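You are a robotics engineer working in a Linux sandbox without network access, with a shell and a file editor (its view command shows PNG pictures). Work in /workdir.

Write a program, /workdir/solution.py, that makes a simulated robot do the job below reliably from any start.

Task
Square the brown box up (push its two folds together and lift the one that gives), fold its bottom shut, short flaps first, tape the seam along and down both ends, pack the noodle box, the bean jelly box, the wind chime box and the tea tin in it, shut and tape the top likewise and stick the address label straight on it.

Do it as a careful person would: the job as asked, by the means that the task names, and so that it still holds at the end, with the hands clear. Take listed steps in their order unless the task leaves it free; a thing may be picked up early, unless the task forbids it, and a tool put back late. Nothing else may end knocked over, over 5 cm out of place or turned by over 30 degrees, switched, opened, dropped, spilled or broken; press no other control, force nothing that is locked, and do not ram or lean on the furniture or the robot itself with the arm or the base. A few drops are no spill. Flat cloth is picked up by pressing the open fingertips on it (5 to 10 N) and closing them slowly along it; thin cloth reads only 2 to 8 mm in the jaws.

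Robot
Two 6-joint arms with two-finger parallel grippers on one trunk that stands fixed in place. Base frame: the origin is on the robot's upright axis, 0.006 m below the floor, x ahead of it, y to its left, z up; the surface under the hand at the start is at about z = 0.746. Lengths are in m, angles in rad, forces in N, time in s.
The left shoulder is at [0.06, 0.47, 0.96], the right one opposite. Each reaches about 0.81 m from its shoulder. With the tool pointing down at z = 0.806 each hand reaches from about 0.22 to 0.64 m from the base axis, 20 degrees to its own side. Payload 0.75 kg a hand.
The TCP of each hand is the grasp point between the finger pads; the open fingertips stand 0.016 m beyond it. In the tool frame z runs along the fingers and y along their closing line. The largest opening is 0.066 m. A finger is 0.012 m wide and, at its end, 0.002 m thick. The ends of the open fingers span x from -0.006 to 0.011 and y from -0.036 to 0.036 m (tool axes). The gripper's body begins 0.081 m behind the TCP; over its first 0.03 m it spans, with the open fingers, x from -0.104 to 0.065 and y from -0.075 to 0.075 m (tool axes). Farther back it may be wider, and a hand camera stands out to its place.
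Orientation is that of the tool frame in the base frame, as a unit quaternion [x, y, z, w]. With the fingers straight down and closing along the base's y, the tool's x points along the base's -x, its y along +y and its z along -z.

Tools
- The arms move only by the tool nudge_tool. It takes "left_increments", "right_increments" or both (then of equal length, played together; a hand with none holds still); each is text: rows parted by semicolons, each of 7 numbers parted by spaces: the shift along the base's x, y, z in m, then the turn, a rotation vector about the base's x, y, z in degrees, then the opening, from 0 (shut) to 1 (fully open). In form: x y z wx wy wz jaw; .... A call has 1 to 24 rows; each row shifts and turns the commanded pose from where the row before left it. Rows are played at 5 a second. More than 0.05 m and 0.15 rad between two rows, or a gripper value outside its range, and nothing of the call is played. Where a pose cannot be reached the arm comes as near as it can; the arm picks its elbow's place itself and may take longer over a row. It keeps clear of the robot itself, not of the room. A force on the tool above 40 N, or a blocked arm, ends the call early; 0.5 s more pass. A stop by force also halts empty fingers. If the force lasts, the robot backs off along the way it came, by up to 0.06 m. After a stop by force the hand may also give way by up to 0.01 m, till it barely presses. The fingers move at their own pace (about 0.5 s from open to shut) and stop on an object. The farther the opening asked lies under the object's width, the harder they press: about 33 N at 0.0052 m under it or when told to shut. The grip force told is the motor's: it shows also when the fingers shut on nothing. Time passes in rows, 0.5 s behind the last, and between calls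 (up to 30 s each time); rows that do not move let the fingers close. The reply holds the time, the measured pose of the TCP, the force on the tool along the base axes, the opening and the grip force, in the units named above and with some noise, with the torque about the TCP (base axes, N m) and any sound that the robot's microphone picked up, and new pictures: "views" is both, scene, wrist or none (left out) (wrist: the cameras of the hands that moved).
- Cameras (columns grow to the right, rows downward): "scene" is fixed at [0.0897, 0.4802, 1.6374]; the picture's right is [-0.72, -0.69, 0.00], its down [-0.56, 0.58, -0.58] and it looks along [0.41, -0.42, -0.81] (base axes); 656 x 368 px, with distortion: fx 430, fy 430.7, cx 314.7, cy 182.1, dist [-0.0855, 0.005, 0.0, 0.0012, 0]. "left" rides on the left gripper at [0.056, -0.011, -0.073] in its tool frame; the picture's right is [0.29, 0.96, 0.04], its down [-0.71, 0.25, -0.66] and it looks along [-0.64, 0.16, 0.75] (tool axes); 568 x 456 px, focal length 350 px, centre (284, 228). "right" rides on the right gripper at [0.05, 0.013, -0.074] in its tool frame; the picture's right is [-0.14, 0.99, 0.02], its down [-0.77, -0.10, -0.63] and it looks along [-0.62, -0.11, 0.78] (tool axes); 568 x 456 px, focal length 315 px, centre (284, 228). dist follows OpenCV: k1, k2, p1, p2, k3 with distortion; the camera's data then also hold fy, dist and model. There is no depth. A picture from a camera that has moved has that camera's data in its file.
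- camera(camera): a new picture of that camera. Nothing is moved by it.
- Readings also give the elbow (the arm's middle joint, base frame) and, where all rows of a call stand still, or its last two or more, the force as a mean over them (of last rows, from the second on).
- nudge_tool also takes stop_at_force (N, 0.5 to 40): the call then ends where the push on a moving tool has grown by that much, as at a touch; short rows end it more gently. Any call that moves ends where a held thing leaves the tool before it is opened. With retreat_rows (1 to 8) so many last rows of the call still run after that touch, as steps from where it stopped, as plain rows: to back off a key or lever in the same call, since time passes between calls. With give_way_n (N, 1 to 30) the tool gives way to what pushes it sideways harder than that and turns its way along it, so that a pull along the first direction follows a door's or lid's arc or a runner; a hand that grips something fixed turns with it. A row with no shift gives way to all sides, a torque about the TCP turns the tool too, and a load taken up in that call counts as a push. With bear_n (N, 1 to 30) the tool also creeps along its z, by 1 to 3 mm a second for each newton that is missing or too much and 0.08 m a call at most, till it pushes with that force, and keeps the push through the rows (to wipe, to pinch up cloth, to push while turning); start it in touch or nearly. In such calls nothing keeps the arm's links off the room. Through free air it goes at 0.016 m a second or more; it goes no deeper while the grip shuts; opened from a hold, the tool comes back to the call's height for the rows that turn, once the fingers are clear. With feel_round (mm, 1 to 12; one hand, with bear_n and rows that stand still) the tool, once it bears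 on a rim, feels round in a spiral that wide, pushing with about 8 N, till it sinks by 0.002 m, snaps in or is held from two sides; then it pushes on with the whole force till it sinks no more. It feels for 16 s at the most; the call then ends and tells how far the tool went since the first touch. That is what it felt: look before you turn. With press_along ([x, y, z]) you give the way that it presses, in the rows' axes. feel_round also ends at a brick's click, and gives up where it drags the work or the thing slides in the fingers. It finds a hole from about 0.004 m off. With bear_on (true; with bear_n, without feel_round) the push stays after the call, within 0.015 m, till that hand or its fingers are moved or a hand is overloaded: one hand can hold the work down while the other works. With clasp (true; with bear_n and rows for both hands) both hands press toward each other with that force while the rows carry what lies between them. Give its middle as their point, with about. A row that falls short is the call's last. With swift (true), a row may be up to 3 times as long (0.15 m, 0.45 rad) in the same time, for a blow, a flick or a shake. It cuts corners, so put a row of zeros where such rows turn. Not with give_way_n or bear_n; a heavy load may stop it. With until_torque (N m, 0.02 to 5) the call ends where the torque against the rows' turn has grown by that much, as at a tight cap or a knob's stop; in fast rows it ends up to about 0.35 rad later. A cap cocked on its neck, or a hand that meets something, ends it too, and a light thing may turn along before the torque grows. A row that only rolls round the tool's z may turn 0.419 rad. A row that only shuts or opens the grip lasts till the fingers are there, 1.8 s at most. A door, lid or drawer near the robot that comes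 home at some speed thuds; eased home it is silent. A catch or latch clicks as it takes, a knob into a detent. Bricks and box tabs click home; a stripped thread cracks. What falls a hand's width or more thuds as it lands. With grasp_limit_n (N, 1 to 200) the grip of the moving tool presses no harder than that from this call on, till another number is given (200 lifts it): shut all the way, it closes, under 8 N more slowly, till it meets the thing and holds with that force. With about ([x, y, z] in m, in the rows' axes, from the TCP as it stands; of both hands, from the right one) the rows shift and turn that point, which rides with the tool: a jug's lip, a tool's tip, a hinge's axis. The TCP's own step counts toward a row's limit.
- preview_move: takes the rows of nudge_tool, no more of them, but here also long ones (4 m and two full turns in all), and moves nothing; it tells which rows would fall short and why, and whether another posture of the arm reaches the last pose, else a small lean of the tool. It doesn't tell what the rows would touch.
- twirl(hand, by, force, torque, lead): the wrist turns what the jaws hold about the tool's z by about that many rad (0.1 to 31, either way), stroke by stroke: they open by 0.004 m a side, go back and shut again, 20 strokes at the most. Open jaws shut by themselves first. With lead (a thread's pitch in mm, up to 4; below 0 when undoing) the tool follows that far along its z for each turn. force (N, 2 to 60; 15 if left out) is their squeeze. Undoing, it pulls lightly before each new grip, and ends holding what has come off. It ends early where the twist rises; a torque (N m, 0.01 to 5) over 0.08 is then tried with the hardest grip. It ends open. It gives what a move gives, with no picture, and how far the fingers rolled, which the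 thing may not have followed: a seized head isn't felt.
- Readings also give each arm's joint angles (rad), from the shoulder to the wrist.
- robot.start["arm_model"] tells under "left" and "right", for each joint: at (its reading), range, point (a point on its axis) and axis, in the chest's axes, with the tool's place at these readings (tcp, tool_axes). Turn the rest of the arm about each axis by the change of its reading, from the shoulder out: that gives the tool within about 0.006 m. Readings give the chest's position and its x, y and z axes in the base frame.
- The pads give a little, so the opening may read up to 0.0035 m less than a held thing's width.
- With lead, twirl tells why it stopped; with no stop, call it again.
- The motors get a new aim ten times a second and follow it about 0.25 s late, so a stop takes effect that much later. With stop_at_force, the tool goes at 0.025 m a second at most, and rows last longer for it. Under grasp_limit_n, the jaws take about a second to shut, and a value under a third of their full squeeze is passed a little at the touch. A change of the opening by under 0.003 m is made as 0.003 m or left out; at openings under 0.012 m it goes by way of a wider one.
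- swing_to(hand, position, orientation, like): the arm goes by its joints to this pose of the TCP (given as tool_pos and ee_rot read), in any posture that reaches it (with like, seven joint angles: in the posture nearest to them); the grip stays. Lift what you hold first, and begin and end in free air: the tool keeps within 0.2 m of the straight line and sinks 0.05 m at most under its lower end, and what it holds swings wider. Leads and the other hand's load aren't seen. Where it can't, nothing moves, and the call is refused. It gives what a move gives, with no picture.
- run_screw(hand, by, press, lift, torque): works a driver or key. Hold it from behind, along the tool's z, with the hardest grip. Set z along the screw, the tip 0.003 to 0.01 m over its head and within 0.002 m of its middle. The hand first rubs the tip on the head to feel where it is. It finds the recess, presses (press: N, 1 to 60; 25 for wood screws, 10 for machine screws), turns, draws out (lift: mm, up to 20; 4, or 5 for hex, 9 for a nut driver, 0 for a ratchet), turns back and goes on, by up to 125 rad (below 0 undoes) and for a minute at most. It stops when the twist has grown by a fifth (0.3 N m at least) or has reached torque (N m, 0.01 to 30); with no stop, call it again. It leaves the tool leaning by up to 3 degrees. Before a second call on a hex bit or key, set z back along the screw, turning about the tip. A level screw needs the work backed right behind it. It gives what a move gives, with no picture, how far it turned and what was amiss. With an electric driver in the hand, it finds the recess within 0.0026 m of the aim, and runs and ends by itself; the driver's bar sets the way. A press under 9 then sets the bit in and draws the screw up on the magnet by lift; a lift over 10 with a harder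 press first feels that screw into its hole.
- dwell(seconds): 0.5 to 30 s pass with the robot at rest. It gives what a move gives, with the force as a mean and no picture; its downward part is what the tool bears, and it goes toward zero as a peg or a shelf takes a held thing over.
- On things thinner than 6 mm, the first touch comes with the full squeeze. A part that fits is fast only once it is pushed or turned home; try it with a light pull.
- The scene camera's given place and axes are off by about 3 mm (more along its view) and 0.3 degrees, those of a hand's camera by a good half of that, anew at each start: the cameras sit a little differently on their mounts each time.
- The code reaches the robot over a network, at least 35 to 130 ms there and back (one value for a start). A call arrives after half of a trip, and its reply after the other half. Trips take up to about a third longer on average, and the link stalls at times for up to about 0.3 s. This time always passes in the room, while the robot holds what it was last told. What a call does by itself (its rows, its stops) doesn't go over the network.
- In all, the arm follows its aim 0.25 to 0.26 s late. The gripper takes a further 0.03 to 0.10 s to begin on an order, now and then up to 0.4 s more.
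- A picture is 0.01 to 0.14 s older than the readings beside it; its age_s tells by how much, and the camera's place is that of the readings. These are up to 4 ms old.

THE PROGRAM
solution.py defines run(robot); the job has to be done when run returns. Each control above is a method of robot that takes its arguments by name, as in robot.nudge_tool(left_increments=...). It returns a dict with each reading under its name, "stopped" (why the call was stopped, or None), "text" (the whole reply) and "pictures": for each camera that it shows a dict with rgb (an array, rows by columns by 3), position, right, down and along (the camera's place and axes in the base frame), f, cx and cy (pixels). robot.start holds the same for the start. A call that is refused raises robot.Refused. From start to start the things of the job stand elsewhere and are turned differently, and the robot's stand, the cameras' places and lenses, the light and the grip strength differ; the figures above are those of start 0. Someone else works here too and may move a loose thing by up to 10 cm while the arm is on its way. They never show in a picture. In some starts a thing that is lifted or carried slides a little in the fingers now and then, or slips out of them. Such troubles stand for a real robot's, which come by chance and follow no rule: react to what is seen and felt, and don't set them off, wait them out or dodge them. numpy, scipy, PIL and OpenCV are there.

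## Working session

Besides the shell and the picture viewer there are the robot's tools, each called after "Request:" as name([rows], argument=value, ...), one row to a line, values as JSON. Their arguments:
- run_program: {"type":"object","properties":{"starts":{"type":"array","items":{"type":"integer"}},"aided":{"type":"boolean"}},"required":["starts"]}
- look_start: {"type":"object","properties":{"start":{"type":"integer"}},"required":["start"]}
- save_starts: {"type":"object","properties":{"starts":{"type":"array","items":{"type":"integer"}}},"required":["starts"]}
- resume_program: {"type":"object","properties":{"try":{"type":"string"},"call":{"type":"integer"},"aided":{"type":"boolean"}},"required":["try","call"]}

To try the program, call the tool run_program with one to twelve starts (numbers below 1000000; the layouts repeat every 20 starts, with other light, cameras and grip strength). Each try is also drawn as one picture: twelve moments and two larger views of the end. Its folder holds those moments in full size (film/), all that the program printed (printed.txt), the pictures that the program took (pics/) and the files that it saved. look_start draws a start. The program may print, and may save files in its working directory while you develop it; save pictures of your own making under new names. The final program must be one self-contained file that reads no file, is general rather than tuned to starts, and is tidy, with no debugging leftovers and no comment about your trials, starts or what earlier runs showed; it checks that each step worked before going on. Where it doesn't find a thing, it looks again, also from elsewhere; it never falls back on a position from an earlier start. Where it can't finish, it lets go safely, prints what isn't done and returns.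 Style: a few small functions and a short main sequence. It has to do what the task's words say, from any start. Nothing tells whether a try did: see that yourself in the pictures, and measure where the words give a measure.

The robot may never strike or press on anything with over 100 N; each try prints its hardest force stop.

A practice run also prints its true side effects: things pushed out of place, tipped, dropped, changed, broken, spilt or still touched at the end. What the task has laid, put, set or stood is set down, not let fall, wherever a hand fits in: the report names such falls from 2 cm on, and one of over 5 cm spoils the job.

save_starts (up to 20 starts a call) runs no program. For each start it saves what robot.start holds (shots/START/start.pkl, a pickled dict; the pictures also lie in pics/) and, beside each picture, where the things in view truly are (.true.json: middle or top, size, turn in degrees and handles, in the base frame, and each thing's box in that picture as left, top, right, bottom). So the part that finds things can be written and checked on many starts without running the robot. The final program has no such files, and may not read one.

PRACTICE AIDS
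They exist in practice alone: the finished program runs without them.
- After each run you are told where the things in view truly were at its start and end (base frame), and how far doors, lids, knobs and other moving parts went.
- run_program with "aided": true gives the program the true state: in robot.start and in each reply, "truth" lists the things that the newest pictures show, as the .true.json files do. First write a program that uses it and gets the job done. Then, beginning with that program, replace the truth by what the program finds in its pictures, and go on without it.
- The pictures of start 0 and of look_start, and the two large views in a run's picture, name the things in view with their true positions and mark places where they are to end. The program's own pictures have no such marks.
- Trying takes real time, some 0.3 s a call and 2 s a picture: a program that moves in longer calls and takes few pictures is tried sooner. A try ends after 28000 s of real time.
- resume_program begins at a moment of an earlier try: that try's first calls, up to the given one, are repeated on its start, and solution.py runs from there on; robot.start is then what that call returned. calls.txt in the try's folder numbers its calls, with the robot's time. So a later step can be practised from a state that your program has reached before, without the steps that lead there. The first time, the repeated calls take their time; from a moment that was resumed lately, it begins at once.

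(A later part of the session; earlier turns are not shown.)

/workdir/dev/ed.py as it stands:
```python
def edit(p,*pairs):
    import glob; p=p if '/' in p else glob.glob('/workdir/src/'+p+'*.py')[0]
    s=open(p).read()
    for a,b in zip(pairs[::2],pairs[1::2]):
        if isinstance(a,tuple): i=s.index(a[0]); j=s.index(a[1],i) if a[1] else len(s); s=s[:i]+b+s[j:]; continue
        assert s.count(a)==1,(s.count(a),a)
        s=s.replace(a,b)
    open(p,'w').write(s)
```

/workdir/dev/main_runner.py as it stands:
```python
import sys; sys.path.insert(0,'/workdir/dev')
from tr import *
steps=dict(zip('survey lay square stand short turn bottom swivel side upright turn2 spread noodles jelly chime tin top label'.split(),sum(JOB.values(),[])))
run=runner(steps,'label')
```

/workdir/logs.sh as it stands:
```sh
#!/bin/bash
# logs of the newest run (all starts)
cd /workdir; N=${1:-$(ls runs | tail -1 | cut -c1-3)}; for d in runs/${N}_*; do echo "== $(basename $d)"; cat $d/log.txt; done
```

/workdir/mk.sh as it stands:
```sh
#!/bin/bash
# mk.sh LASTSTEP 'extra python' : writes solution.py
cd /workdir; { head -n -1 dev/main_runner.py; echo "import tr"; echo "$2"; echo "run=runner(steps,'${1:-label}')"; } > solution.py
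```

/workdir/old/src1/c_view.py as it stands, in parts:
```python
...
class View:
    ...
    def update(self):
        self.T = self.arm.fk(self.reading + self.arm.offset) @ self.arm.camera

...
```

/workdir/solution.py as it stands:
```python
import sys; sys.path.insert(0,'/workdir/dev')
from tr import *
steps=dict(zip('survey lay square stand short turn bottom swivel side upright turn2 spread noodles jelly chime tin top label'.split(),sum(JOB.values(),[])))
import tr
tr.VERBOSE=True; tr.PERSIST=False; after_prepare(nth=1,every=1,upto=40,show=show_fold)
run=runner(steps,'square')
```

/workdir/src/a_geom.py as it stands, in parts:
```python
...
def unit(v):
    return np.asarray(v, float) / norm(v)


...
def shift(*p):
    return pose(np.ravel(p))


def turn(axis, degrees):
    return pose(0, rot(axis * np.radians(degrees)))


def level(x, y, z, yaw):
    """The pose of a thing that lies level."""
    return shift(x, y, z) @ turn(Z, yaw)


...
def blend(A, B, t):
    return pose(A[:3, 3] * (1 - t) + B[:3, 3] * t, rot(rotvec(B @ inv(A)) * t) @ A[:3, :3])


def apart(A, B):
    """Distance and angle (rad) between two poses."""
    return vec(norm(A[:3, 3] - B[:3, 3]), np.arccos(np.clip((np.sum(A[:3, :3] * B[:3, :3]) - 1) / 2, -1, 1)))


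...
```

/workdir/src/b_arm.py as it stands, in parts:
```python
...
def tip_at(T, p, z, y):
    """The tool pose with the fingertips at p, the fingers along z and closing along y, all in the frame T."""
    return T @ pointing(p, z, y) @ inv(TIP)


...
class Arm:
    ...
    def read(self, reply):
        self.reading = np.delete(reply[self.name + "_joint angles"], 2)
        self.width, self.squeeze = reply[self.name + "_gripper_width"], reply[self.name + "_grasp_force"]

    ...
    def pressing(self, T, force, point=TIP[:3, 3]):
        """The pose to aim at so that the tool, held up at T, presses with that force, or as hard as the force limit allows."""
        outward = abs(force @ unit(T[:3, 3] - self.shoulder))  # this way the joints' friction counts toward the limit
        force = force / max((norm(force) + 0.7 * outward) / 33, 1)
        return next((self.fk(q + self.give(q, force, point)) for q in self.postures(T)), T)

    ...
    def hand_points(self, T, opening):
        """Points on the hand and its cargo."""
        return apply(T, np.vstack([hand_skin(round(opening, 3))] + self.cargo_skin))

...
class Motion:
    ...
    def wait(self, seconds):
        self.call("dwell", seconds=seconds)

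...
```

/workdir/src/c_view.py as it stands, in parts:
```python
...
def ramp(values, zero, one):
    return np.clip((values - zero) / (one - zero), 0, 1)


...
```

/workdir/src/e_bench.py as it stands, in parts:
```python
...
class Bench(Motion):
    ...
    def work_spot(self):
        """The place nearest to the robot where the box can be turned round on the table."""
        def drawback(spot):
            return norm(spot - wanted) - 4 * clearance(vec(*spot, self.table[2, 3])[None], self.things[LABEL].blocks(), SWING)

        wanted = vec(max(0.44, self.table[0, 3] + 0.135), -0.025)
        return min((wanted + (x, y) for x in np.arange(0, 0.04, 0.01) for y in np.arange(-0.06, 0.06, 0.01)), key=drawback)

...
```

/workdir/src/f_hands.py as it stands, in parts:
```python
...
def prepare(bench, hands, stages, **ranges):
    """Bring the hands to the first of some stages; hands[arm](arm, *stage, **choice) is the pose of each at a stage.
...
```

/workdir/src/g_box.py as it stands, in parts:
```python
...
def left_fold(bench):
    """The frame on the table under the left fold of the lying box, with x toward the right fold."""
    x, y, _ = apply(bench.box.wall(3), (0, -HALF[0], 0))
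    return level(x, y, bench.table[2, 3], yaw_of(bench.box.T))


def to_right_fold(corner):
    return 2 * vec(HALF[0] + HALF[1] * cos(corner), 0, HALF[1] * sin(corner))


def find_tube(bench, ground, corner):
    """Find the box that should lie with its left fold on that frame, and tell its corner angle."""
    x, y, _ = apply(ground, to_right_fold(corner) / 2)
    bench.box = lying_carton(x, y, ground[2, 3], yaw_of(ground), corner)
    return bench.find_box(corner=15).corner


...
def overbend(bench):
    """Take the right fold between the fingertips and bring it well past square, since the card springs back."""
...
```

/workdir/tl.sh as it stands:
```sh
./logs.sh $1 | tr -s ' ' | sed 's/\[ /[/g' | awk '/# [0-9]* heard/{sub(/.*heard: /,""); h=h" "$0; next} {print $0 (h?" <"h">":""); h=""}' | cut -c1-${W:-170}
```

```bash
cd /workdir && W=150 ./tl.sh | head -90
```

```text
== 134_start10
 plan left 0.05 open=0.04 alon=0 firs=15 back=0 
 plan right 0.08 open=0.04 alon=0 firs=0 back=0 
 1/2 #69 c=2.0 fold [0.411 0.109] z [3. 9.1] tips-fold [-10.1 2.3 113.3] e[1. 1. -1.] [11.1 4.3 114. ] e[0. -1. -1.] F [9, -6] tilt 0.00
 2/2 #72 c=2.0 fold [0.411 0.109] z [3. 9.1] tips-fold [-10.2 0. 33.1] e[-1. 0. -2.] [10.7 3.4 36.4] e[-0. -0. 1.] F [3, 1] tilt 0.00
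 1/1 #75 c=2.0 fold [0.411 0.109] z [3. 9.1] tips-fold [-7.9 1.4 1.6] e[0. -2. 10.] [10.6 5.4 -8.6] e[1. 0. 8.] F [13, 0] tilt 0.00
 1/2 #78 c=2.0 fold [0.411 0.109] z [3. 9.1] tips-fold [-7.9 1.5 2.5] e[0. -2. 4.] [10.7 3.3 -1.7] e[-1. -0. 1.] F [-4, 6] tilt 0.00
 2/2 #81 c=2.0 fold [0.411 0.109] z [4.4 8.9] tips-fold [1.6 1.9 0.9] e[5. 8. 1.] [-0.5 3. 1.5] e[4. -11. 3.] F [21, -17] tilt -0.00
 1/1 #84 c=2.0 fold [0.414 0.097] z [3. 9.] tips-fold [0.7 -5.3 2.8] e[2. -1. 0.] [-29.5 -0.1 30.6] e[-0. -0. -1.] F [1, 7] tilt 0.00
 1/1 #87 c=2.0 fold [0.414 0.096] z [3. 9.1] tips-fold [2.5 -7.4 5.1] e[1. -1. 0.] [-40.2 -0.6 54.5] e[1. -0. -1.] F [-11, -2] tilt 0.00
 > gives 10 0.0365 [np.float64(0.002), np.float64(0.002)]
 1/3 #90 c=2.0 fold [0.414 0.096] z [3. 9.1] tips-fold [-17.4 -1.3 2.7] e[-0. -5. 5.] [-5.7 5.5 29.9] e[1. 1. -1.] F [0, 2] tilt 0.00
 2/3 #93 c=2.0 fold [0.414 0.096] z [3. 9.1] tips-fold [-22.5 -0.1 34.5] e[0. -0. 1.] [-2.7 4.4 33.4] e[-0. -0. -0.] F [1, -7] tilt 0.00
 3/3 #96 c=2.0 fold [0.414 0.096] z [3. 9.1] tips-fold [-24. -0.5 112.2] e[-0. 1. -1.] [-3. 3.9 111.5] e[-1. 0. -1.] F [1, -1] tilt 0.00
 box [93] moved [1. -13.] -0 c=2 [0 0 0 0] err [2. 0. 3.] 0.4 c=2 b[-0 0 0 0] t[-0 0 0 -0]
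 plan left 0.02 open=0.04 alon=0 firs=15 back=0 
 plan right 0.41 open=0.04 alon=0.015 firs=0 back=0 (card 30@0 strain 0.13@16/17 d=0.510 q=[0.4 0.2 1.3 0.3 1.5 -1.2]; gap 8@2)
 1/2 #110 c=2.0 fold [0.414 0.096] z [3.1 8.9] tips-fold [-10.3 1.3 111.8] e[0. 0. -2.] [10.4 18.5 112.8] e[-0. -0. -1.] F [10, -5] tilt -0.00
 2/2 #113 c=2.0 fold [0.414 0.096] z [3.1 9. ] tips-fold [-8.7 3.5 34.9] e[2. -1. -0.] [11.6 19.1 32.8] e[0. -2. -2.] F [-3, 1] tilt 0.00
 1/1 #116 c=2.0 fold [0.414 0.096] z [3.1 9. ] tips-fold [-10.5 3.2 1.9] e[2. 1. 11.] [11.2 21.1 -8.6] e[2. -1. 9.] F [12, 0] tilt 0.00
 1/2 #119 c=2.0 fold [0.414 0.096] z [3.1 9. ] tips-fold [-10.6 2.3 1.8] e[1. 1. 4.] [11.1 20.5 -4.2] e[2. -1. -1.] F [-3, 4] tilt 0.00
 2/2 #122 c=2.0 fold [0.415 0.097] z [2.6 11.8] tips-fold [2.2 0.8 5.5] e[5. 7. 4.] [1. 17.1 -4.3] e[5. -13. 1.] F [21, -16] tilt 0.00
 1/1 #125 c=2.0 fold [0.416 0.096] z [3.1 42.9] tips-fold [2.1 0.3 4.9] e[6. 10. 2.] [-1.5 17. -4.3] e[5. -15. -3.] F [17, -6] tilt -0.00
 1/1 #128 c=2.0 fold [0.416 0.096] z [3.3 66.7] tips-fold [3.3 0.5 5.2] e[8. 11. 0.] [-1.2 16.4 -4.7] e[8. -22. -3.] F [2, -17] tilt -0.00
 > gives 10 0.0049 [np.float64(0.014), np.float64(0.024)]
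 1/1 #131 c=2.0 fold [0.416 0.096] z [2.9 69. ] tips-fold [3.7 0.8 6.3] e[13. 19. -3.] [-0.6 16.3 -5.5] e[14. -33. -2.] F [18, -23] tilt 0.00
 > gives 16 0.005 [np.float64(0.023), np.float64(0.036)]
 1/1 #134 c=2.0 fold [0.398 0.127] z [3.5 71.5] tips-fold [59.5 -0.2 20.2] e[6. 2. 7.] [-0.7 15.8 -5.6] e[7. -12. 0.] F [6, -9] tilt 0.00
 > gives 22 0.0624 [np.float64(0.009), np.float64(0.014)]
 1/3 #137 c=2.0 fold [0.4 0.135] z [3.1 8.9] tips-fold [41. 9.2 10.5] e[-0. -10. 12.] [48.7 19.4 30.1] e[-0. -0. -2.] F [5, 2] tilt 0.00
 2/3 #140 c=2.0 fold [0.403 0.141] z [3.1 8.9] tips-fold [37.7 11.9 37.7] e[4. -1. 3.] [56.6 18.7 31.5] e[0. -0. -1.] F [-6, -6] tilt -0.00
 3/3 #143 c=2.0 fold [0.403 0.141] z [3.1 8.9] tips-fold [34.1 7.2 113. ] e[-1. 2. -0.] [57. 17.8 109. ] e[-1. -1. -3.] F [0, -1] tilt -0.00
 box [85] moved [-9. 46.] 1 c=2 [0 0 0 0] err [2. 0. 3.] 0.2 c=2 b[0 0 0 0] t[0 0 0 0]
 plan left 0.07 open=0.04 alon=-0.015 firs=15 back=0 
 plan right 0.02 open=0.04 alon=0 firs=15 back=0 
 1/2 #157 c=2.0 fold [0.403 0.141] z [3.1 8.9] tips-fold [-9.8 -14.8 112.6] e[-1. -0. -2.] [11.3 1.3 114.6] e[-1. -2. -2.] F [-2, -5] tilt -0.00
 2/2 #160 c=2.0 fold [0.403 0.141] z [3.1 8.9] tips-fold [-10.3 -11.3 34.2] e[2. 0. -1.] [11.8 3. 36.8] e[0. -2. -1.] F [-3, 2] tilt -0.00
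 1/1 #163 c=2.0 fold [0.403 0.141] z [3.2 8.9] tips-fold [-11.8 -10.5 1.9] e[3. 2. 11.] [12.4 5.3 -5.6] e[3. -2. 8.] F [13, -3] tilt -0.00
 1/2 #166 c=2.0 fold [0.403 0.141] z [3.1 8.9] tips-fold [-11. -12. 2.3] e[1. 1. 4.] [12.9 3.7 -1. ] e[1. -3. -1.] F [-1, 3] tilt -0.00
 2/2 #169 c=2.0 fold [0.403 0.141] z [4.5 8.5] tips-fold [1.6 -14.6 0.9] e[2. 6. 1.] [-1.1 1.6 3.1] e[5. -10. 1.] F [19, -14] tilt 0.00
 1/1 #172 c=2.0 fold [0.404 0.131] z [3.1 8.9] tips-fold [0.3 -19. 2.7] e[-0. -1. 0.] [-27.7 -5.7 29.5] e[-0. -1. -3.] F [9, 0] tilt -0.00
 1/1 #175 c=2.0 fold [0.404 0.129] z [3.1 8.9] tips-fold [0.7 -19.2 4.8] e[1. -1. 1.] [-40.5 -7.8 52.4] e[-0. 0. -4.] F [-10, -1] tilt -0.00
 > gives 10 0.0348 [np.float64(0.001), np.float64(0.004)]
 1/3 #178 c=2.0 fold [0.404 0.129] z [3.2 8.9] tips-fold [-20.7 -13.2 1.7] e[0. -2. 4.] [-5.2 -0.1 30.4] e[0. 0. -1.] F [0, 2] tilt 0.00
 2/3 #181 c=2.0 fold [0.404 0.129] z [3.2 8.9] tips-fold [-23.1 -12.8 34.7] e[0. 1. 1.] [-0.7 -1.4 34.4] e[-1. -2. -2.] F [2, 5] tilt 0.00
 3/3 #184 c=2.0 fold [0.404 0.129] z [3.2 8.9] tips-fold [-23. -12.9 113.3] e[0. 0. 0.] [-1.5 -0.6 112.5] e[0. -1. -3.] F [1, 0] tilt 0.00
 box [94] moved [3. -12.] 1 c=2 [0 0 0 0] err [2. 0. 3.] 0.1 c=2 b[0 0 0 0] t[0 0 0 0]
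 plan left 0.03 open=0.04 alon=0 firs=15 back=0 
 plan right 0.05 open=0.04 alon=0 firs=8 back=0 
 1/2 #198 c=2.0 fold [0.404 0.129] z [3. 9.1] tips-fold [-10.6 1.8 114. ] e[-0. 1. -0.] [10.7 1.5 107.8] e[-1. -1. -3.] F [6, -5] tilt 0.00
 2/2 #201 c=2.0 fold [0.404 0.129] z [3. 9.1] tips-fold [-10.7 3.7 35.2] e[2. 1. -0.] [11.6 4. 29.5] e[1. -2. -2.] F [-2, 1] tilt 0.00
 1/1 #204 c=2.0 fold [0.404 0.129] z [3. 9.1] tips-fold [-9. 3.2 2.4] e[2. -1. 11.] [12.1 6.4 -7.3] e[4. -2. 13.] F [13, -7] tilt 0.00
 1/2 #207 c=2.0 fold [0.404 0.129] z [3. 9.1] tips-fold [-9.9 2.6 2.3] e[1. -0. 4.] [12.6 4.4 -7.1] e[2. -2. -1.] F [-2, 4] tilt 0.00
 2/2 #210 c=2.0 fold [0.404 0.129] z [3. 9.2] tips-fold [2.1 0.7 4.7] e[3. 7. 3.] [-0.2 2.6 -4.1] e[5. -11. 1.] F [21, -17] tilt -0.00
 1/1 #213 c=2.0 fold [0.405 0.128] z [4. 40.] tips-fold [1.9 1.1 3.5] e[5. 8. 1.] [-1.1 2.9 -3.6] e[4. -16. -4.] F [14, -6] tilt -0.00
 1/1 #216 c=2.0 fold [0.405 0.128] z [3.1 64.5] tips-fold [2.8 0.8 5.7] e[6. 10. 1.] [-1.1 3. -4.5] e[9. -22. -5.] F [2, -16] tilt 0.00
 > gives 10 0.0031 [np.float64(0.012), np.float64(0.024)]
 1/1 #219 c=2.0 fold [0.405 0.128] z [2.5 66.3] tips-fold [3.7 1.4 6.1] e[10. 17. -3.] [-0.9 2.4 -5.6] e[14. -32. -4.] F [15, -25] tilt 0.00
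 > gives 16 0.0041 [np.float64(0.02), np.float64(0.035)]
 1/1 #222 c=2.0 fold [0.392 0.157] z [3.1 68.7] tips-fold [54.8 -1.4 18.9] e[5. 2. 7.] [-0.2 2. -5.9] e[7. -14. -3.] F [8, -10] tilt -0.00
 > gives 22 0.056 [np.float64(0.008), np.float64(0.016)]
 1/3 #225 c=2.0 fold [0.391 0.166] z [2.9 9.2] tips-fold [39.5 8.1 11.1] e[-1. -12. 12.] [45.4 11.1 28.4] e[-0. -0. -2.] F [-4, 1] tilt -0.00
 2/3 #228 c=2.0 fold [0.393 0.174] z [3. 9.2] tips-fold [35.6 8.4 33.9] e[1. -0. -1.] [56.9 11.6 27. ] e[-0. -2. -2.] F [3, -6] tilt 0.00
 3/3 #231 c=2.0 fold [0.393 0.174] z [3. 9.2] tips-fold [34.2 7.8 112.8] e[-0. 1. -1.] [56.2 11.4 104.2] e[-0. -1. -4.] F [1, 0] tilt 0.00
 box [93] moved [-13. 45.] -0 c=2 [0 0 0 0] err [2. 0. 3.] 0.2 c=2 b[-0 0 0 0] t[0 0 0 0]
 plan left 0.50 open=0 alon=-0.015 firs=15 back=0 (card 16@13 strain 0.00@0/17 d=0.388 q=[0.6 0.2 1.9 0.4 0.8 -1.1]; gap 6@8)
 plan right 0.03 open=0.04 alon=0 firs=15 back=0 
 1/2 #245 c=2.0 fold [0.393 0.174] z [3.1 8.9] tips-fold [-9.5 -12.8 111.8] e[1. -1. -2.] [11.4 1.9 113.1] e[-0. -2. -3.] F [2, -7] tilt 0.00
 2/2 #248 c=2.0 fold [0.393 0.174] z [3.1 8.9] tips-fold [-10.5 -12.5 35.7] e[1. 0. 1.] [12. 2.2 35.9] e[-0. -2. -2.] F [-2, 2] tilt 0.00
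 1/1 #251 c=2.0 fold [0.393 0.174] z [3.1 8.9] tips-fold [-10. -11.6 2. ] e[2. 0. 11.] [12.2 4.9 -6.2] e[2. -2. 8.] F [14, -4] tilt -0.00
 1/2 #254 c=2.0 fold [0.393 0.174] z [3.1 8.9] tips-fold [-9.8 -12.5 2. ] e[1. -0. 4.] [13.5 2.1 -3.9] e[0. -4. -3.] F [-2, 4] tilt 0.00
 2/2 #257 c=2.0 fold [0.393 0.173] z [3.1 8.9] tips-fold [2. -16.3 3.9] e[1. 4. 3.] [-1. 0.4 0.6] e[5. -11. -0.] F [18, -17] tilt -0.00
 1/1 #260 c=2.0 fold [0.394 0.172] z [3.1 34.3] tips-fold [2.2 -15.9 4.4] e[3. 6. 2.] [-1.4 -4.1 0.3] e[6. -16. -7.] F [18, -12] tilt 0.00
 1/1 #263 c=2.1 fold [0.395 0.172] z [2.8 59.1] tips-fold [1.9 -16.1 4.6] e[4. 8. 1.] [-1.7 -4.8 -0.4] e[9. -23. -7.] F [9, -19] tilt 0.00
 > gives 10 0.0015 [np.float64(0.009), np.float64(0.025)]
 1/1 #266 c=22.4 fold [0.394 0.174] z [2.5 64.4] tips-fold [10.3 -17.3 9.9] e[7. 8. 3.] [-1.7 -5.9 -0.2] e[14. -23. -2.] F [14, -15] tilt 0.00
 > gives 16 0.0178 [np.float64(0.01), np.float64(0.027)]
 1/9 #269 c=26.5 fold [0.394 0.179] z [3. 78.6] tips-fold [16.3 -17.7 13.8] e[3. -1. 6.] [-2.1 -6.2 0.1] e[3. -6. -4.] F [-4, 3] tilt -0.00
 2/9 #272 c=23.6 fold [0.399 0.169] z [3. 95.] tips-fold [17.5 -17.3 15.2] e[3. 3. 3.] [-2.3 -11.8 -0.3] e[2. -5. -4.] F [13, 3] tilt -0.00
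 3/9 #275 c=26.2 fold [0.406 0.153] z [3.1 109.5] tips-fold [16.9 -16.6 16.4] e[4. 4. 2.] [-1.8 -11. 0. ] e[3. -8. -4.] F [16, 1] tilt -0.00
 4/9 #278 c=33.6 fold [0.414 0.136] z [3.3 123.3] tips-fold [15.5 -17.2 16.6] e[5. 4. 2.] [-1.8 -8.8 -0.4] e[4. -9. -4.] F [18, -9] tilt 0.00
 5/9 #281 c=43.9 fold [0.422 0.117] z [3.6 136.4] tips-fold [13.3 -16.8 18.6] e[7. 4. 5.] [-1.8 -9. -0.2] e[4. -8. -3.] F [17, -4] tilt -0.00
 6/9 #284 c=53.7 fold [0.428 0.097] z [3.5 145.5] tips-fold [10.6 -16.9 20.3] e[6. 2. 7.] [-2.3 -7.8 0.2] e[3. -7. -4.] F [17, -5] tilt 0.00
 7/9 #287 c=63.2 fold [0.434 0.076] z [2.9 153. ] tips-fold [7.3 -16.4 22.3] e[7. 0. 8.] [-1.9 -8.4 0. ] e[2. -6. -5.] F [15, -4] tilt 0.00
 8/9 #290 c=74.1 fold [0.437 0.053] z [3.3 160.3] tips-fold [0.4 -19.8 12. ] e[1. 1. -2.] [-1.6 -7.5 -0.2] e[1. -4. -4.] F [12, -3] tilt 0.00
 9/9 #293 c=80.5 fold [0.438 0.035] z [3.4 166.6] tips-fold [-0.7 -14.3 13.7] e[1. 1. -0.] [-2.1 -1. 0.4] e[1. -4. -2.] F [13, -9] tilt 0.00
 1/3 #297 c=30.7 fold [0.437 0.045] z [3.3 85.2] tips-fold [-11.6 -11.7 17.8] e[1. -2. 2.] [-84.7 0.4 85.7] e[1. -1. -4.] F [-10, 9] tilt 0.00
 2/3 #300 c=30.7 fold [0.437 0.045] z [3.3 85.2] tips-fold [-32.5 -12.2 51.8] e[-0. -2. 2.] [-65.5 -1.7 121.3] e[-1. -0. -3.] F [-8, 0] tilt 0.00
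 3/3 #303 c=30.7 fold [0.438 0.045] z [3.1 85.4] tips-fold [-33.5 -12.7 125.2] e[-0. -1. -0.] [-64.5 0. 195.1] e[1. -1. -4.] F [1, 1] tilt 0.00
 box [91] moved [2. -2.] 1 c=31 [0 0 0 0] err [3. 1. 3.] 0.4 c=31 b[0 0 0 0] t[0 0 0 0]
```

```bash
cd /workdir && cat dev/rd.py | head -20; python3 dev/rd.py 134_start10 112 134 | cut -c1-150; echo; python3 dev/rd.py 132_start10 70 82 | cut -c1-150; grep -n "def push_folds" -A38 old/src_125/g_box.py
```

```text
"""rd.py RUN first last : tips and forces from readings"""
import sys; sys.path.insert(0,'/workdir/dev')
from lab import *
d=glob.glob('/workdir/runs/'+sys.argv[1])[0]; b=unpickle(d+'/scan.pkl')[1]
for l in open(d+'/readings.txt'):
    v=np.array(l.split(),float)
    if int(sys.argv[2])<=v[0]<=int(sys.argv[3]):
        s=f'{int(v[0])} {v[1]}'
        for a,w in zip(b.arms,v[2:].reshape(2,13)):
            a.reading=np.delete(w[:7],2); s+=f" | {(apply(a.at,TIP[:3,3])*1e3).round().astype(int)} z{a.at[:3,2].round(2)} F{w[7:10].round().astype(int)}"+(f" q{a.q.round(2)}" if len(sys.argv)>4 else '')
        print(re.sub(r' +',' ',s))

27:def push_folds(bench, aim_up):
28-    """Push the folds together and lift the right one. It lies a little off the table and is met aim_up above its underside."""
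29-    def on_fold(arm, corner, force, out=0, up=0, *, along, first_lean, back):
30-        lean = np.interp(corner, (flat + 8, flat + 15, 85), (first_lean, 35, 30 - 15 * arm.sign))
31-        up += np.interp(corner, (flat, flat + 8), (aim_up, 0.012) if arm.sign > 0 else (0, 0.01))
32-        point = to_right_fold(corner) * (arm.sign > 0) + (arm.sign * (out - 0.001), along, up)
33-        tool = tip_at(slid(corner) @ shift(point) @ turn(X, back), (0, 0, 0), (-arm.sign * sin(lean), 0, -cos(lean)), -arm.sign * Y)
34-        return arm.pressing(tool @ shift(0.005, 0, 0), -force * arm.sign * ground[:3, :3] @ unit(to_right_fold(corner)))
35-
36-    def slid(corner):
37-        return ground @ shift(drift * (cos(flat) - cos(corner)))
38-
39-    def gives(force):
40-        advance([(flat + 17, force)], 0.03)
41-        return apart(bench.left.at @ TIP, bench.right.at @ TIP)[0] < length - 0.011
42-
43-    ground, flat = left_fold(bench), max(bench.box.corner, 2)
44-    drift = vec(0.145, work_spot(bench)[0] - bench.box.T[0, 3], 0)
45-    approach = [(flat, 0, 0.011, ABOVE), (flat, 0, 0.011, 0.032)]
46-    squeeze = [(flat, 0, 0.011), (flat, 6), (flat + 8, 7), (flat + 15, 8)]
47-    lift = [(corner, max(11 - corner / 8, 3)) for corner in np.linspace(flat + 24, 80, 9)]
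48-    leave = [(80, 0, 0.02, 0.005), (80, 0, 0.04, 0.04), (80, 0, 0.04, ABOVE)]
49-    advance = prepare(bench, dict.fromkeys(bench.arms, on_fold), approach + squeeze + lift + leave, opening=[0.04, 0],
50-                      along=(0, -0.015, 0.015), first_lean=(15, 8, 0), back=(0, 15, 30, 45))
51-    advance(approach)
52-    advance(squeeze[:2], 0.03)
53-    length = apart(bench.left.at @ TIP, bench.right.at @ TIP)[0]
54-    advance(squeeze[2:], 0.03)
55-    if not any(map(gives, range(12, 33, 4))):
56-        advance(squeeze[::-1] + approach[::-1], 0.04)
57-        return find_tube(bench, ground, flat)
58-    advance(lift, 0.05)
59-    bench.wait(8)
60-    advance(leave, 0.04)
61-    return find_tube(bench, slid(80), 40)
62-
63-
64-def overbend(bench, farthest):
65-    """Take the right fold between the fingertips and bring it well past square, since the card springs back."""Traceback (most recent call last):
  File "/workdir/dev/rd.py", line 4, in <module>
    d=glob.glob('/workdir/runs/'+sys.argv[1])[0]; b=unpickle(d+'/scan.pkl')[1]
                                                    ~~~~~~~~^^^^^^^^^^^^^^^
  File "/workdir/dev/lab.py", line 52, in unpickle
    u=pickle.Unpickler(open(f,'rb')); u.persistent_load=lambda n:KINDS.get(n,spy); return u.load()
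                       ~~~~^^^^^^^^
FileNotFoundError: [Errno 2] No such file or directory: '/workdir/runs/134_start10/scan.pkl'
Traceback (most recent call last):
  File "/workdir/dev/rd.py", line 4, in <module>
    d=glob.glob('/workdir/runs/'+sys.argv[1])[0]; b=unpickle(d+'/scan.pkl')[1]
                                                    ~~~~~~~~^^^^^^^^^^^^^^^
  File "/workdir/dev/lab.py", line 52, in unpickle
    u=pickle.Unpickler(open(f,'rb')); u.persistent_load=lambda n:KINDS.get(n,spy); return u.load()
                       ~~~~^^^^^^^^
FileNotFoundError: [Errno 2] No such file or directory: '/workdir/runs/132_start10/scan.pkl'
```

```bash
cd /workdir && sed -i "s#b=unpickle(d+'/scan.pkl')\[1\]#b=unpickle(sorted(glob.glob('/workdir/runs/*_'+d.split('_')[-1]+'/scan.pkl'))[-1])[1]#" dev/rd.py; python3 dev/rd.py 134_start10 112 134 | cut -c1-150; echo; python3 dev/rd.py 132_start10 70 82 | cut -c1-150
```

```text
112 176.7 | [416 110 786] z[ 0.04 -0.36 -0.93] F[ 2 -3 6] | [ 472 -307 792] z[-0. -0. -1.] F[3 1 6]
114 179.6 | [416 112 753] z[ 0.04 -0.37 -0.93] F[-11 13 23] | [ 474 -306 750] z[ 0.01 -0. -1. ] F[ 2 1 23]
115 180.6 | [416 112 753] z[ 0.04 -0.37 -0.93] F[-11 12 22] | [ 474 -306 750] z[ 0.01 -0. -1. ] F[ 3 0 23]
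117 181.9 | [415 112 753] z[ 0.04 -0.36 -0.93] F[ 2 -2 -4] | [ 473 -306 755] z[ 0.01 -0. -1. ] F[12 6 -9]
118 182.9 | [415 112 753] z[ 0.04 -0.36 -0.93] F[ 2 -3 -4] | [ 473 -306 755] z[ 0.01 -0. -1. ] F[12 4 -8]
120 184.6 | [416 99 756] z[ 0.04 -0.36 -0.93] F[-15 22 13] | [ 471 -296 758] z[ 0. -0. -1.] F[-13 -16 0]
121 185.6 | [416 99 756] z[ 0.04 -0.36 -0.93] F[-14 21 13] | [ 471 -296 758] z[ 0. -0. -1.] F[-12 -16 2]
123 187.6 | [416 99 756] z[ 0.04 -0.36 -0.93] F[-14 23 9] | [ 469 -292 787] z[-0.02 0.23 -0.97] F[14 -5 -8]
124 188.6 | [416 99 756] z[ 0.04 -0.36 -0.93] F[-7 17 10] | [ 469 -292 787] z[-0.02 0.23 -0.97] F[12 -6 -7]
126 190.3 | [416 97 756] z[ 0.05 -0.42 -0.91] F[11 2 0] | [ 469 -289 811] z[-0.02 0.23 -0.97] F[ 1 -16 -8]
127 191.3 | [416 97 756] z[ 0.05 -0.42 -0.91] F[10 2 -1] | [ 469 -289 811] z[-0.02 0.23 -0.97] F[ 1 -17 -7]
129 192.4 | [417 97 757] z[ 0.05 -0.43 -0.9 ] F[ 4 18 -1] | [ 470 -289 812] z[-0.02 0.23 -0.97] F[ 3 -22 -2]
130 193.4 | [417 97 757] z[ 0.05 -0.43 -0.9 ] F[ 4 18 0] | [ 470 -289 812] z[-0.02 0.23 -0.97] F[ 4 -23 -3]
132 194.7 | [405 73 771] z[ 0.05 -0.46 -0.89] F[-2 9 1] | [ 458 -257 815] z[-0.04 0.26 -0.96] F[ 0 -11 -4]
133 195.8 | [404 72 771] z[ 0.06 -0.46 -0.89] F[-2 6 0] | [ 458 -257 815] z[-0.04 0.26 -0.96] F[ 0 -9 -3]

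70 131.9 | [412 123 781] z[ 0.03 -0.26 -0.97] F[ 4 -2 6] | [ 456 -293 797] z[ 0.01 -0. -1. ] F[4 0 5]
71 133.0 | [412 123 781] z[ 0.03 -0.26 -0.97] F[ 4 -2 5] | [ 456 -293 796] z[ 0. -0. -1.] F[4 2 6]
73 135.8 | [411 122 753] z[ 0.03 -0.27 -0.96] F[-5 4 20] | [ 457 -294 750] z[ 0.01 -0. -1. ] F[-2 -2 20]
74 136.9 | [411 122 753] z[ 0.03 -0.27 -0.96] F[-6 6 20] | [ 457 -294 750] z[ 0.01 -0. -1. ] F[-2 -3 21]
76 138.2 | [411 121 753] z[ 0.03 -0.26 -0.96] F[-6 6 11] | [ 453 -295 755] z[-0.01 -0.01 -1. ] F[ 2 2 -7]
77 139.3 | [411 121 753] z[ 0.03 -0.26 -0.96] F[-9 8 11] | [ 454 -295 755] z[-0.01 -0.01 -1. ] F[ 3 1 -9]
79 141.0 | [414 118 753] z[ 0.03 -0.25 -0.97] F[ 3 -2 5] | [ 454 -278 759] z[ 0.01 0. -1. ] F[-4 -2 0]
```

```bash
cd /workdir/dev && python3 - <<'E'
from ed import edit
edit('g',('def push_folds(','def overbend('),
'''def push_folds(bench, aim_up):
    """Push the right fold toward the left one, behind which the left hand stands, and lift it.

    The box gives only to a push right on the creases, so the hands first feel for the table. aim_up shifts the right hand's push.
    """
    def on_fold(arm, rise, force, out=0, up=0, *, opening, along, first_lean, back):
        leans, ups = ((first_lean, first_lean, 14, 30, 15), (aim_up, 0.006, *[0.012] * 3)) if arm is bench.right else \\
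            ((18, 18, 25, 35, 45), (-0.002, -0.002, 0, 0.012, 0.012))
        lean, higher = (np.interp(rise, (0, 4, 17, 35, 80), values) for values in (leans, ups))
        across = to_right_fold(flat + rise)
        point = across * (arm is bench.right) + (arm.sign * (out - 0.001), along, felt[arm] + higher + up)
        tool = tip_at(slid(rise) @ shift(point) @ turn(X, 0 if opening else back), (0, 0, 0),
                      (-arm.sign * sin(lean), 0, -cos(lean)), -arm.sign * Y)
        return arm.pressing(tool @ shift(0.005, 0, 0), -force * arm.sign * slid(rise)[:3, :3] @ unit(across))

    def slid(rise):
        """The box is slid to its work spot as it opens."""
        return blend(ground, level(bench.work_spot[0], 0.04, ground[2, 3], ACROSS), ramp(rise, 24, 80 - flat))

    def beside(up):
        return Each((0, 0, 0, up), (0, 0, 0.019, up - 0.008))

    def length():
        return apart(bench.left.at @ TIP, bench.right.at @ TIP)[0]

    ground, flat, felt = left_fold(bench) @ shift(-0.009, 0, 0), max(bench.box.corner, 2), dict.fromkeys(bench.arms, 0)
    approach = [beside(ABOVE), beside(0.036)]
    squeeze = [Each((0, 0), (0, 0, 0.019)), Each((0, 0), (0, 1)), (0, 6), (4, 9), *[(4, 22)] * 8, (17, 11)]
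    lift = [(rise, max(11 - rise / 8, 3)) for rise in np.linspace(24, 80 - flat, 9)]
    leave = [(80 - flat, 0, out, up) for out, up in ((0.02, 0.005), (0.04, 0.04), (0.04, ABOVE))]
    advance = prepare(bench, dict.fromkeys(bench.arms, on_fold), approach + squeeze + lift + leave, opening=[0.04, 0],
                      along=(0, -0.015, 0.015), first_lean=(8, 0), back=(0, 15, 30, 45))
    advance(approach)
    advance([beside(-0.006)], 0.025)
    felt.update({arm: arm.hand_points(arm.at, arm.opening)[:, 2].min() - ground[2, 3] for arm in bench.arms})
    advance(squeeze[:3], 0.03)
    first_length = length()
    advance(squeeze[3:], 0.03)
    print("gives", first_length - length())
    if not 0.0055 < first_length - length() < 0.025:
        advance([(17, 0, 0.02, 0.02), (17, 0, 0.02, ABOVE)], 0.04)
        return find_tube(bench, ground, flat)
    advance(lift, 0.05)
    bench.wait(8)
    advance(leave, 0.04)
    return find_tube(bench, slid(80), 40)


''','(0.001, -0.001, 0.003, -0.003, 0.002)','(-0.001, 0.001, -0.002, 0.002, 0, 0.003)')
E
cd ..; ./mk.sh square 'tr.VERBOSE=True; tr.PERSIST=False; after_prepare(nth=1,every=1,upto=19,show=show_fold)'
```

```text
(no output)
```

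Request:
resume_program(try="129_start10", call=64, aided=true)

```text
start 10: the program ran to its end; ended at 171 s after 59 calls; force stops 0; side effects: gift box right is still touched; gift box back is still touched; gift box left is still touched; picture: runs/135_start10/film.png
truly, at the start (base frame, m): brown box middle [0.423, -0.005, 0.751], turned -84.0 degrees; noodle box middle [0.492, 0.222, 0.766], turned -108.0 degrees; brown box inside top [0.379, -0.01, 0.833], turned -84.0 degrees; bean jelly box middle [0.552, 0.315, 0.765], turned 160.0 degrees; wind chime box middle [0.426, 0.322, 0.777], turned 64.0 degrees; tea tin middle [0.332, -0.329, 0.785], turned -91.0 degrees; address label middle [0.654, 0.238, 0.825], turned -100.0 degrees; brown box back bottom flap middle [0.348, -0.173, 0.761], turned to 0.0 degrees (shut 90.0, open 0.0); brown box front bottom flap middle [0.332, -0.014, 0.751], turned to 0.0 degrees (shut 90.0, open 0.0); brown box left bottom flap middle [0.332, 0.021, 0.758], turned to 0.0 degrees (shut 90.0, open 0.0); brown box back wall middle [0.439, -0.164, 0.761], turned to 178.0 degrees (shut 90.0, open 0.0); brown box left wall middle [0.419, 0.03, 0.758], turned to 2.0 degrees (shut 90.0, open 0.0); brown box back top flap middle [0.53, -0.155, 0.761], turned to 0.0 degrees (shut 90.0, open 0.0); brown box front top flap middle [0.514, 0.004, 0.751], turned to 0.0 degrees (shut 90.0, open 0.0); brown box left top flap middle [0.506, 0.039, 0.758], turned to 0.0 degrees (shut 90.0, open 0.0); label feeder middle [0.679, 0.234, 0.787], turned -100.0 degrees
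truly, at the end (base frame, m): brown box middle [0.421, -0.019, 0.756], turned -85.0 degrees; noodle box middle [0.492, 0.222, 0.766], turned -108.0 degrees; brown box inside top [0.376, -0.026, 0.838], turned -85.0 degrees; bean jelly box middle [0.552, 0.315, 0.765], turned 160.0 degrees; wind chime box middle [0.426, 0.322, 0.777], turned 64.0 degrees; tea tin middle [0.332, -0.329, 0.785], turned -91.0 degrees; address label middle [0.654, 0.238, 0.825], turned -100.0 degrees; brown box left wall middle [0.416, 0.038, 0.819], turned to 45.5 degrees (shut 90.0, open 0.0); brown box right wall middle [0.435, -0.193, 0.807], turned to 45.5 degrees (shut 90.0, open 0.0); brown box left top flap middle [0.503, 0.045, 0.819], turned to -0.0 degrees (shut 90.0, open 0.0); brown box left bottom flap middle [0.329, 0.031, 0.819], turned to -0.0 degrees (shut 90.0, open 0.0); brown box back wall middle [0.43, -0.136, 0.869], turned to 134.5 degrees (shut 90.0, open 0.0); brown box right top flap middle [0.522, -0.186, 0.807], turned to -0.0 degrees (shut 90.0, open 0.0); brown box right bottom flap middle [0.347, -0.2, 0.807], turned to -0.0 degrees (shut 90.0, open 0.0); brown box back top flap middle [0.521, -0.128, 0.869], turned to 0.0 degrees (shut 90.0, open 0.0); brown box front top flap middle [0.512, -0.012, 0.756], turned to 0.1 degrees (shut 90.0, open 0.0)
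truly, parts that move: brown box back bottom flap turns from 90 (shut) to 0 (open) degrees: 0 at the start, 0 to 0 on the way, -0 at the end; brown box front bottom flap turns from 90 (shut) to 0 (open) degrees: 0 at the start, 0 to 0.3 on the way, 0.3 at the end; brown box left bottom flap turns from 90 (shut) to 0 (open) degrees: 0 at the start, 0 to 0 on the way, -0 at the end; brown box back wall turns from 90 (shut) to 0 (open) degrees: 178 at the start, 134.5 to 178 on the way, 134.5 at the end; brown box left wall turns from 90 (shut) to 0 (open) degrees: 2 at the start, 2 to 45.5 on the way, 45.5 at the end; brown box back top flap turns from 90 (shut) to 0 (open) degrees: 0 at the start, 0 to 0 on the way, 0 at the end; brown box front top flap turns from 90 (shut) to 0 (open) degrees: 0 at the start, 0 to 0.1 on the way, 0.1 at the end; brown box left top flap turns from 90 (shut) to 0 (open) degrees: 0 at the start, 0 to 0 on the way, -0 at the end
```

```bash
cd /workdir && W=150 ./tl.sh | head -40
```

```text
== 135_start10
 plan left 0.05 open=0.04 alon=0 firs=8 back=0 
 plan right 0.06 open=0.04 alon=0 firs=0 back=0 
 1/2 #69 c=2.0 fold [0.411 0.109] z [3. 9.1] tips-fold [-9.1 2.2 110.3] e[1. 2. -2.] [11. 4.5 104.1] e[1. -1. -1.] F [10, -7] tilt 0.00
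 2/2 #72 c=2.0 fold [0.411 0.109] z [3. 9.1] tips-fold [-7. 1.7 32.4] e[0. -1. -1.] [10.3 3.6 27. ] e[-0. -1. 1.] F [-2, 2] tilt 0.00
 1/1 #75 c=2.0 fold [0.411 0.109] z [3. 9.1] tips-fold [-5.4 1.9 1.2] e[1. -2. 10.] [9.6 4.7 -8.9] e[1. -0. 7.] F [7, -2] tilt 0.00
 1/3 #78 c=2.0 fold [0.411 0.109] z [3. 9.1] tips-fold [-5.7 1.4 1.1] e[0. -2. 5.] [10.6 0.8 -5.8] e[-3. -1. -1.] F [-4, 1] tilt 0.00
 2/3 #81 c=2.0 fold [0.411 0.117] z [6.4 6.5] tips-fold [0.1 2.7 -2.3] e[2. -0. 5.] [0.4 3.7 -1.7] e[1. -4. 0.] F [-2, -11] tilt -0.00
 3/3 #84 c=2.0 fold [0.411 0.117] z [6.4 6.5] tips-fold [0.3 3. -2.4] e[6. 8. 2.] [0.3 3. -2.6] e[4. -13. -2.] F [12, -15] tilt -0.00
 1/10 #87 c=2.0 fold [0.41 0.116] z [3.4 22. ] tips-fold [1.9 5.4 1.3] e[9. 10. 1.] [0.6 3.4 -1.5] e[6. -20. -4.] F [12, -16] tilt -0.00
 2/10 #90 c=6.9 fold [0.409 0.116] z [3.5 22.5] tips-fold [2. 5.2 1. ] e[18. 28. -7.] [0.7 4. -1.6] e[16. -42. -5.] F [25, -29] tilt -0.01
 3/10 #93 c=6.9 fold [0.409 0.116] z [3.5 22.5] tips-fold [2. 5.2 1. ] e[18. 28. -7.] [0.7 4. -1.6] e[16. -42. -5.] F [25, -30] tilt -0.01
 4/10 #96 c=6.9 fold [0.409 0.116] z [3.5 22.5] tips-fold [1.8 5.3 0.9] e[18. 28. -7.] [0.7 4. -1.6] e[16. -42. -5.] F [25, -30] tilt -0.01
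 5/10 #99 c=6.9 fold [0.409 0.116] z [3.4 23. ] tips-fold [1.8 5.3 1. ] e[18. 28. -7.] [0.8 4. -2.1] e[16. -42. -5.] F [26, -30] tilt -0.00
 6/10 #102 c=6.9 fold [0.409 0.116] z [3.4 23. ] tips-fold [1.8 5.3 1. ] e[18. 28. -7.] [0.8 4. -2.1] e[16. -42. -5.] F [25, -30] tilt -0.00
 7/10 #105 c=6.9 fold [0.409 0.116] z [3.4 23. ] tips-fold [1.8 5.3 1. ] e[18. 28. -7.] [0.8 4. -2.1] e[16. -42. -5.] F [25, -30] tilt -0.00
 8/10 #108 c=6.9 fold [0.409 0.116] z [3.4 23. ] tips-fold [1.8 5.3 1. ] e[18. 28. -7.] [0.8 4. -2.1] e[16. -42. -5.] F [26, -31] tilt -0.00
 9/10 #111 c=6.9 fold [0.409 0.116] z [3.4 23. ] tips-fold [1.8 5.3 1. ] e[18. 28. -7.] [0.8 4. -2.1] e[16. -42. -5.] F [26, -31] tilt -0.00
 10/10 #114 c=23.3 fold [0.409 0.116] z [5. 65.3] tips-fold [1.3 4.9 0.4] e[9. 13. -2.] [-1.5 3.2 0.3] e[7. -16. 1.] F [5, -6] tilt -0.00
 > gives 0.0108
 1/9 #117 c=30.1 fold [0.407 0.115] z [4.8 82.1] tips-fold [1.2 5.6 1.8] e[6. 8. -4.] [-1.4 3. 0.7] e[5. -10. 1.] F [-3, -2] tilt -0.00
 2/9 #120 c=38.3 fold [0.409 0.105] z [9.3 99.1] tips-fold [1.5 6.1 2.4] e[4. 6. -4.] [-2. 5.5 -0.1] e[4. -7. 1.] F [12, 0] tilt -0.00
 3/9 #123 c=45.5 fold [0.411 0.095] z [12.8 112.4] tips-fold [1.3 6. 0.9] e[3. 6. -4.] [-2.1 5.7 0.6] e[3. -4. -0.] F [12, 1] tilt -0.00
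FAIL Trouble('trace over') square_up:112><genexpr>:112>push_folds:66>advance:182
```

```bash
cd /workdir/dev && python3 - <<'E'
from ed import edit
edit('g','(-0.002, -0.002, 0, 0.012, 0.012)','(-0.002, -0.002, 0, 0.008, 0.011)','[(4, 22)] * 8','[(4, 22)] * 5','0.0055 <','0.0065 <')
E
cd ..; cat > build.sh <<'E'
#!/bin/bash
# the real, self-contained program
cd /workdir; cat src/*.py | grep -v '^ *print(\("\|np\)' > solution.py; python3 -c "import ast;ast.parse(open('solution.py').read())"; wc -l solution.py
E
chmod +x build.sh; ./mk.sh
```

```text
(no output)
```

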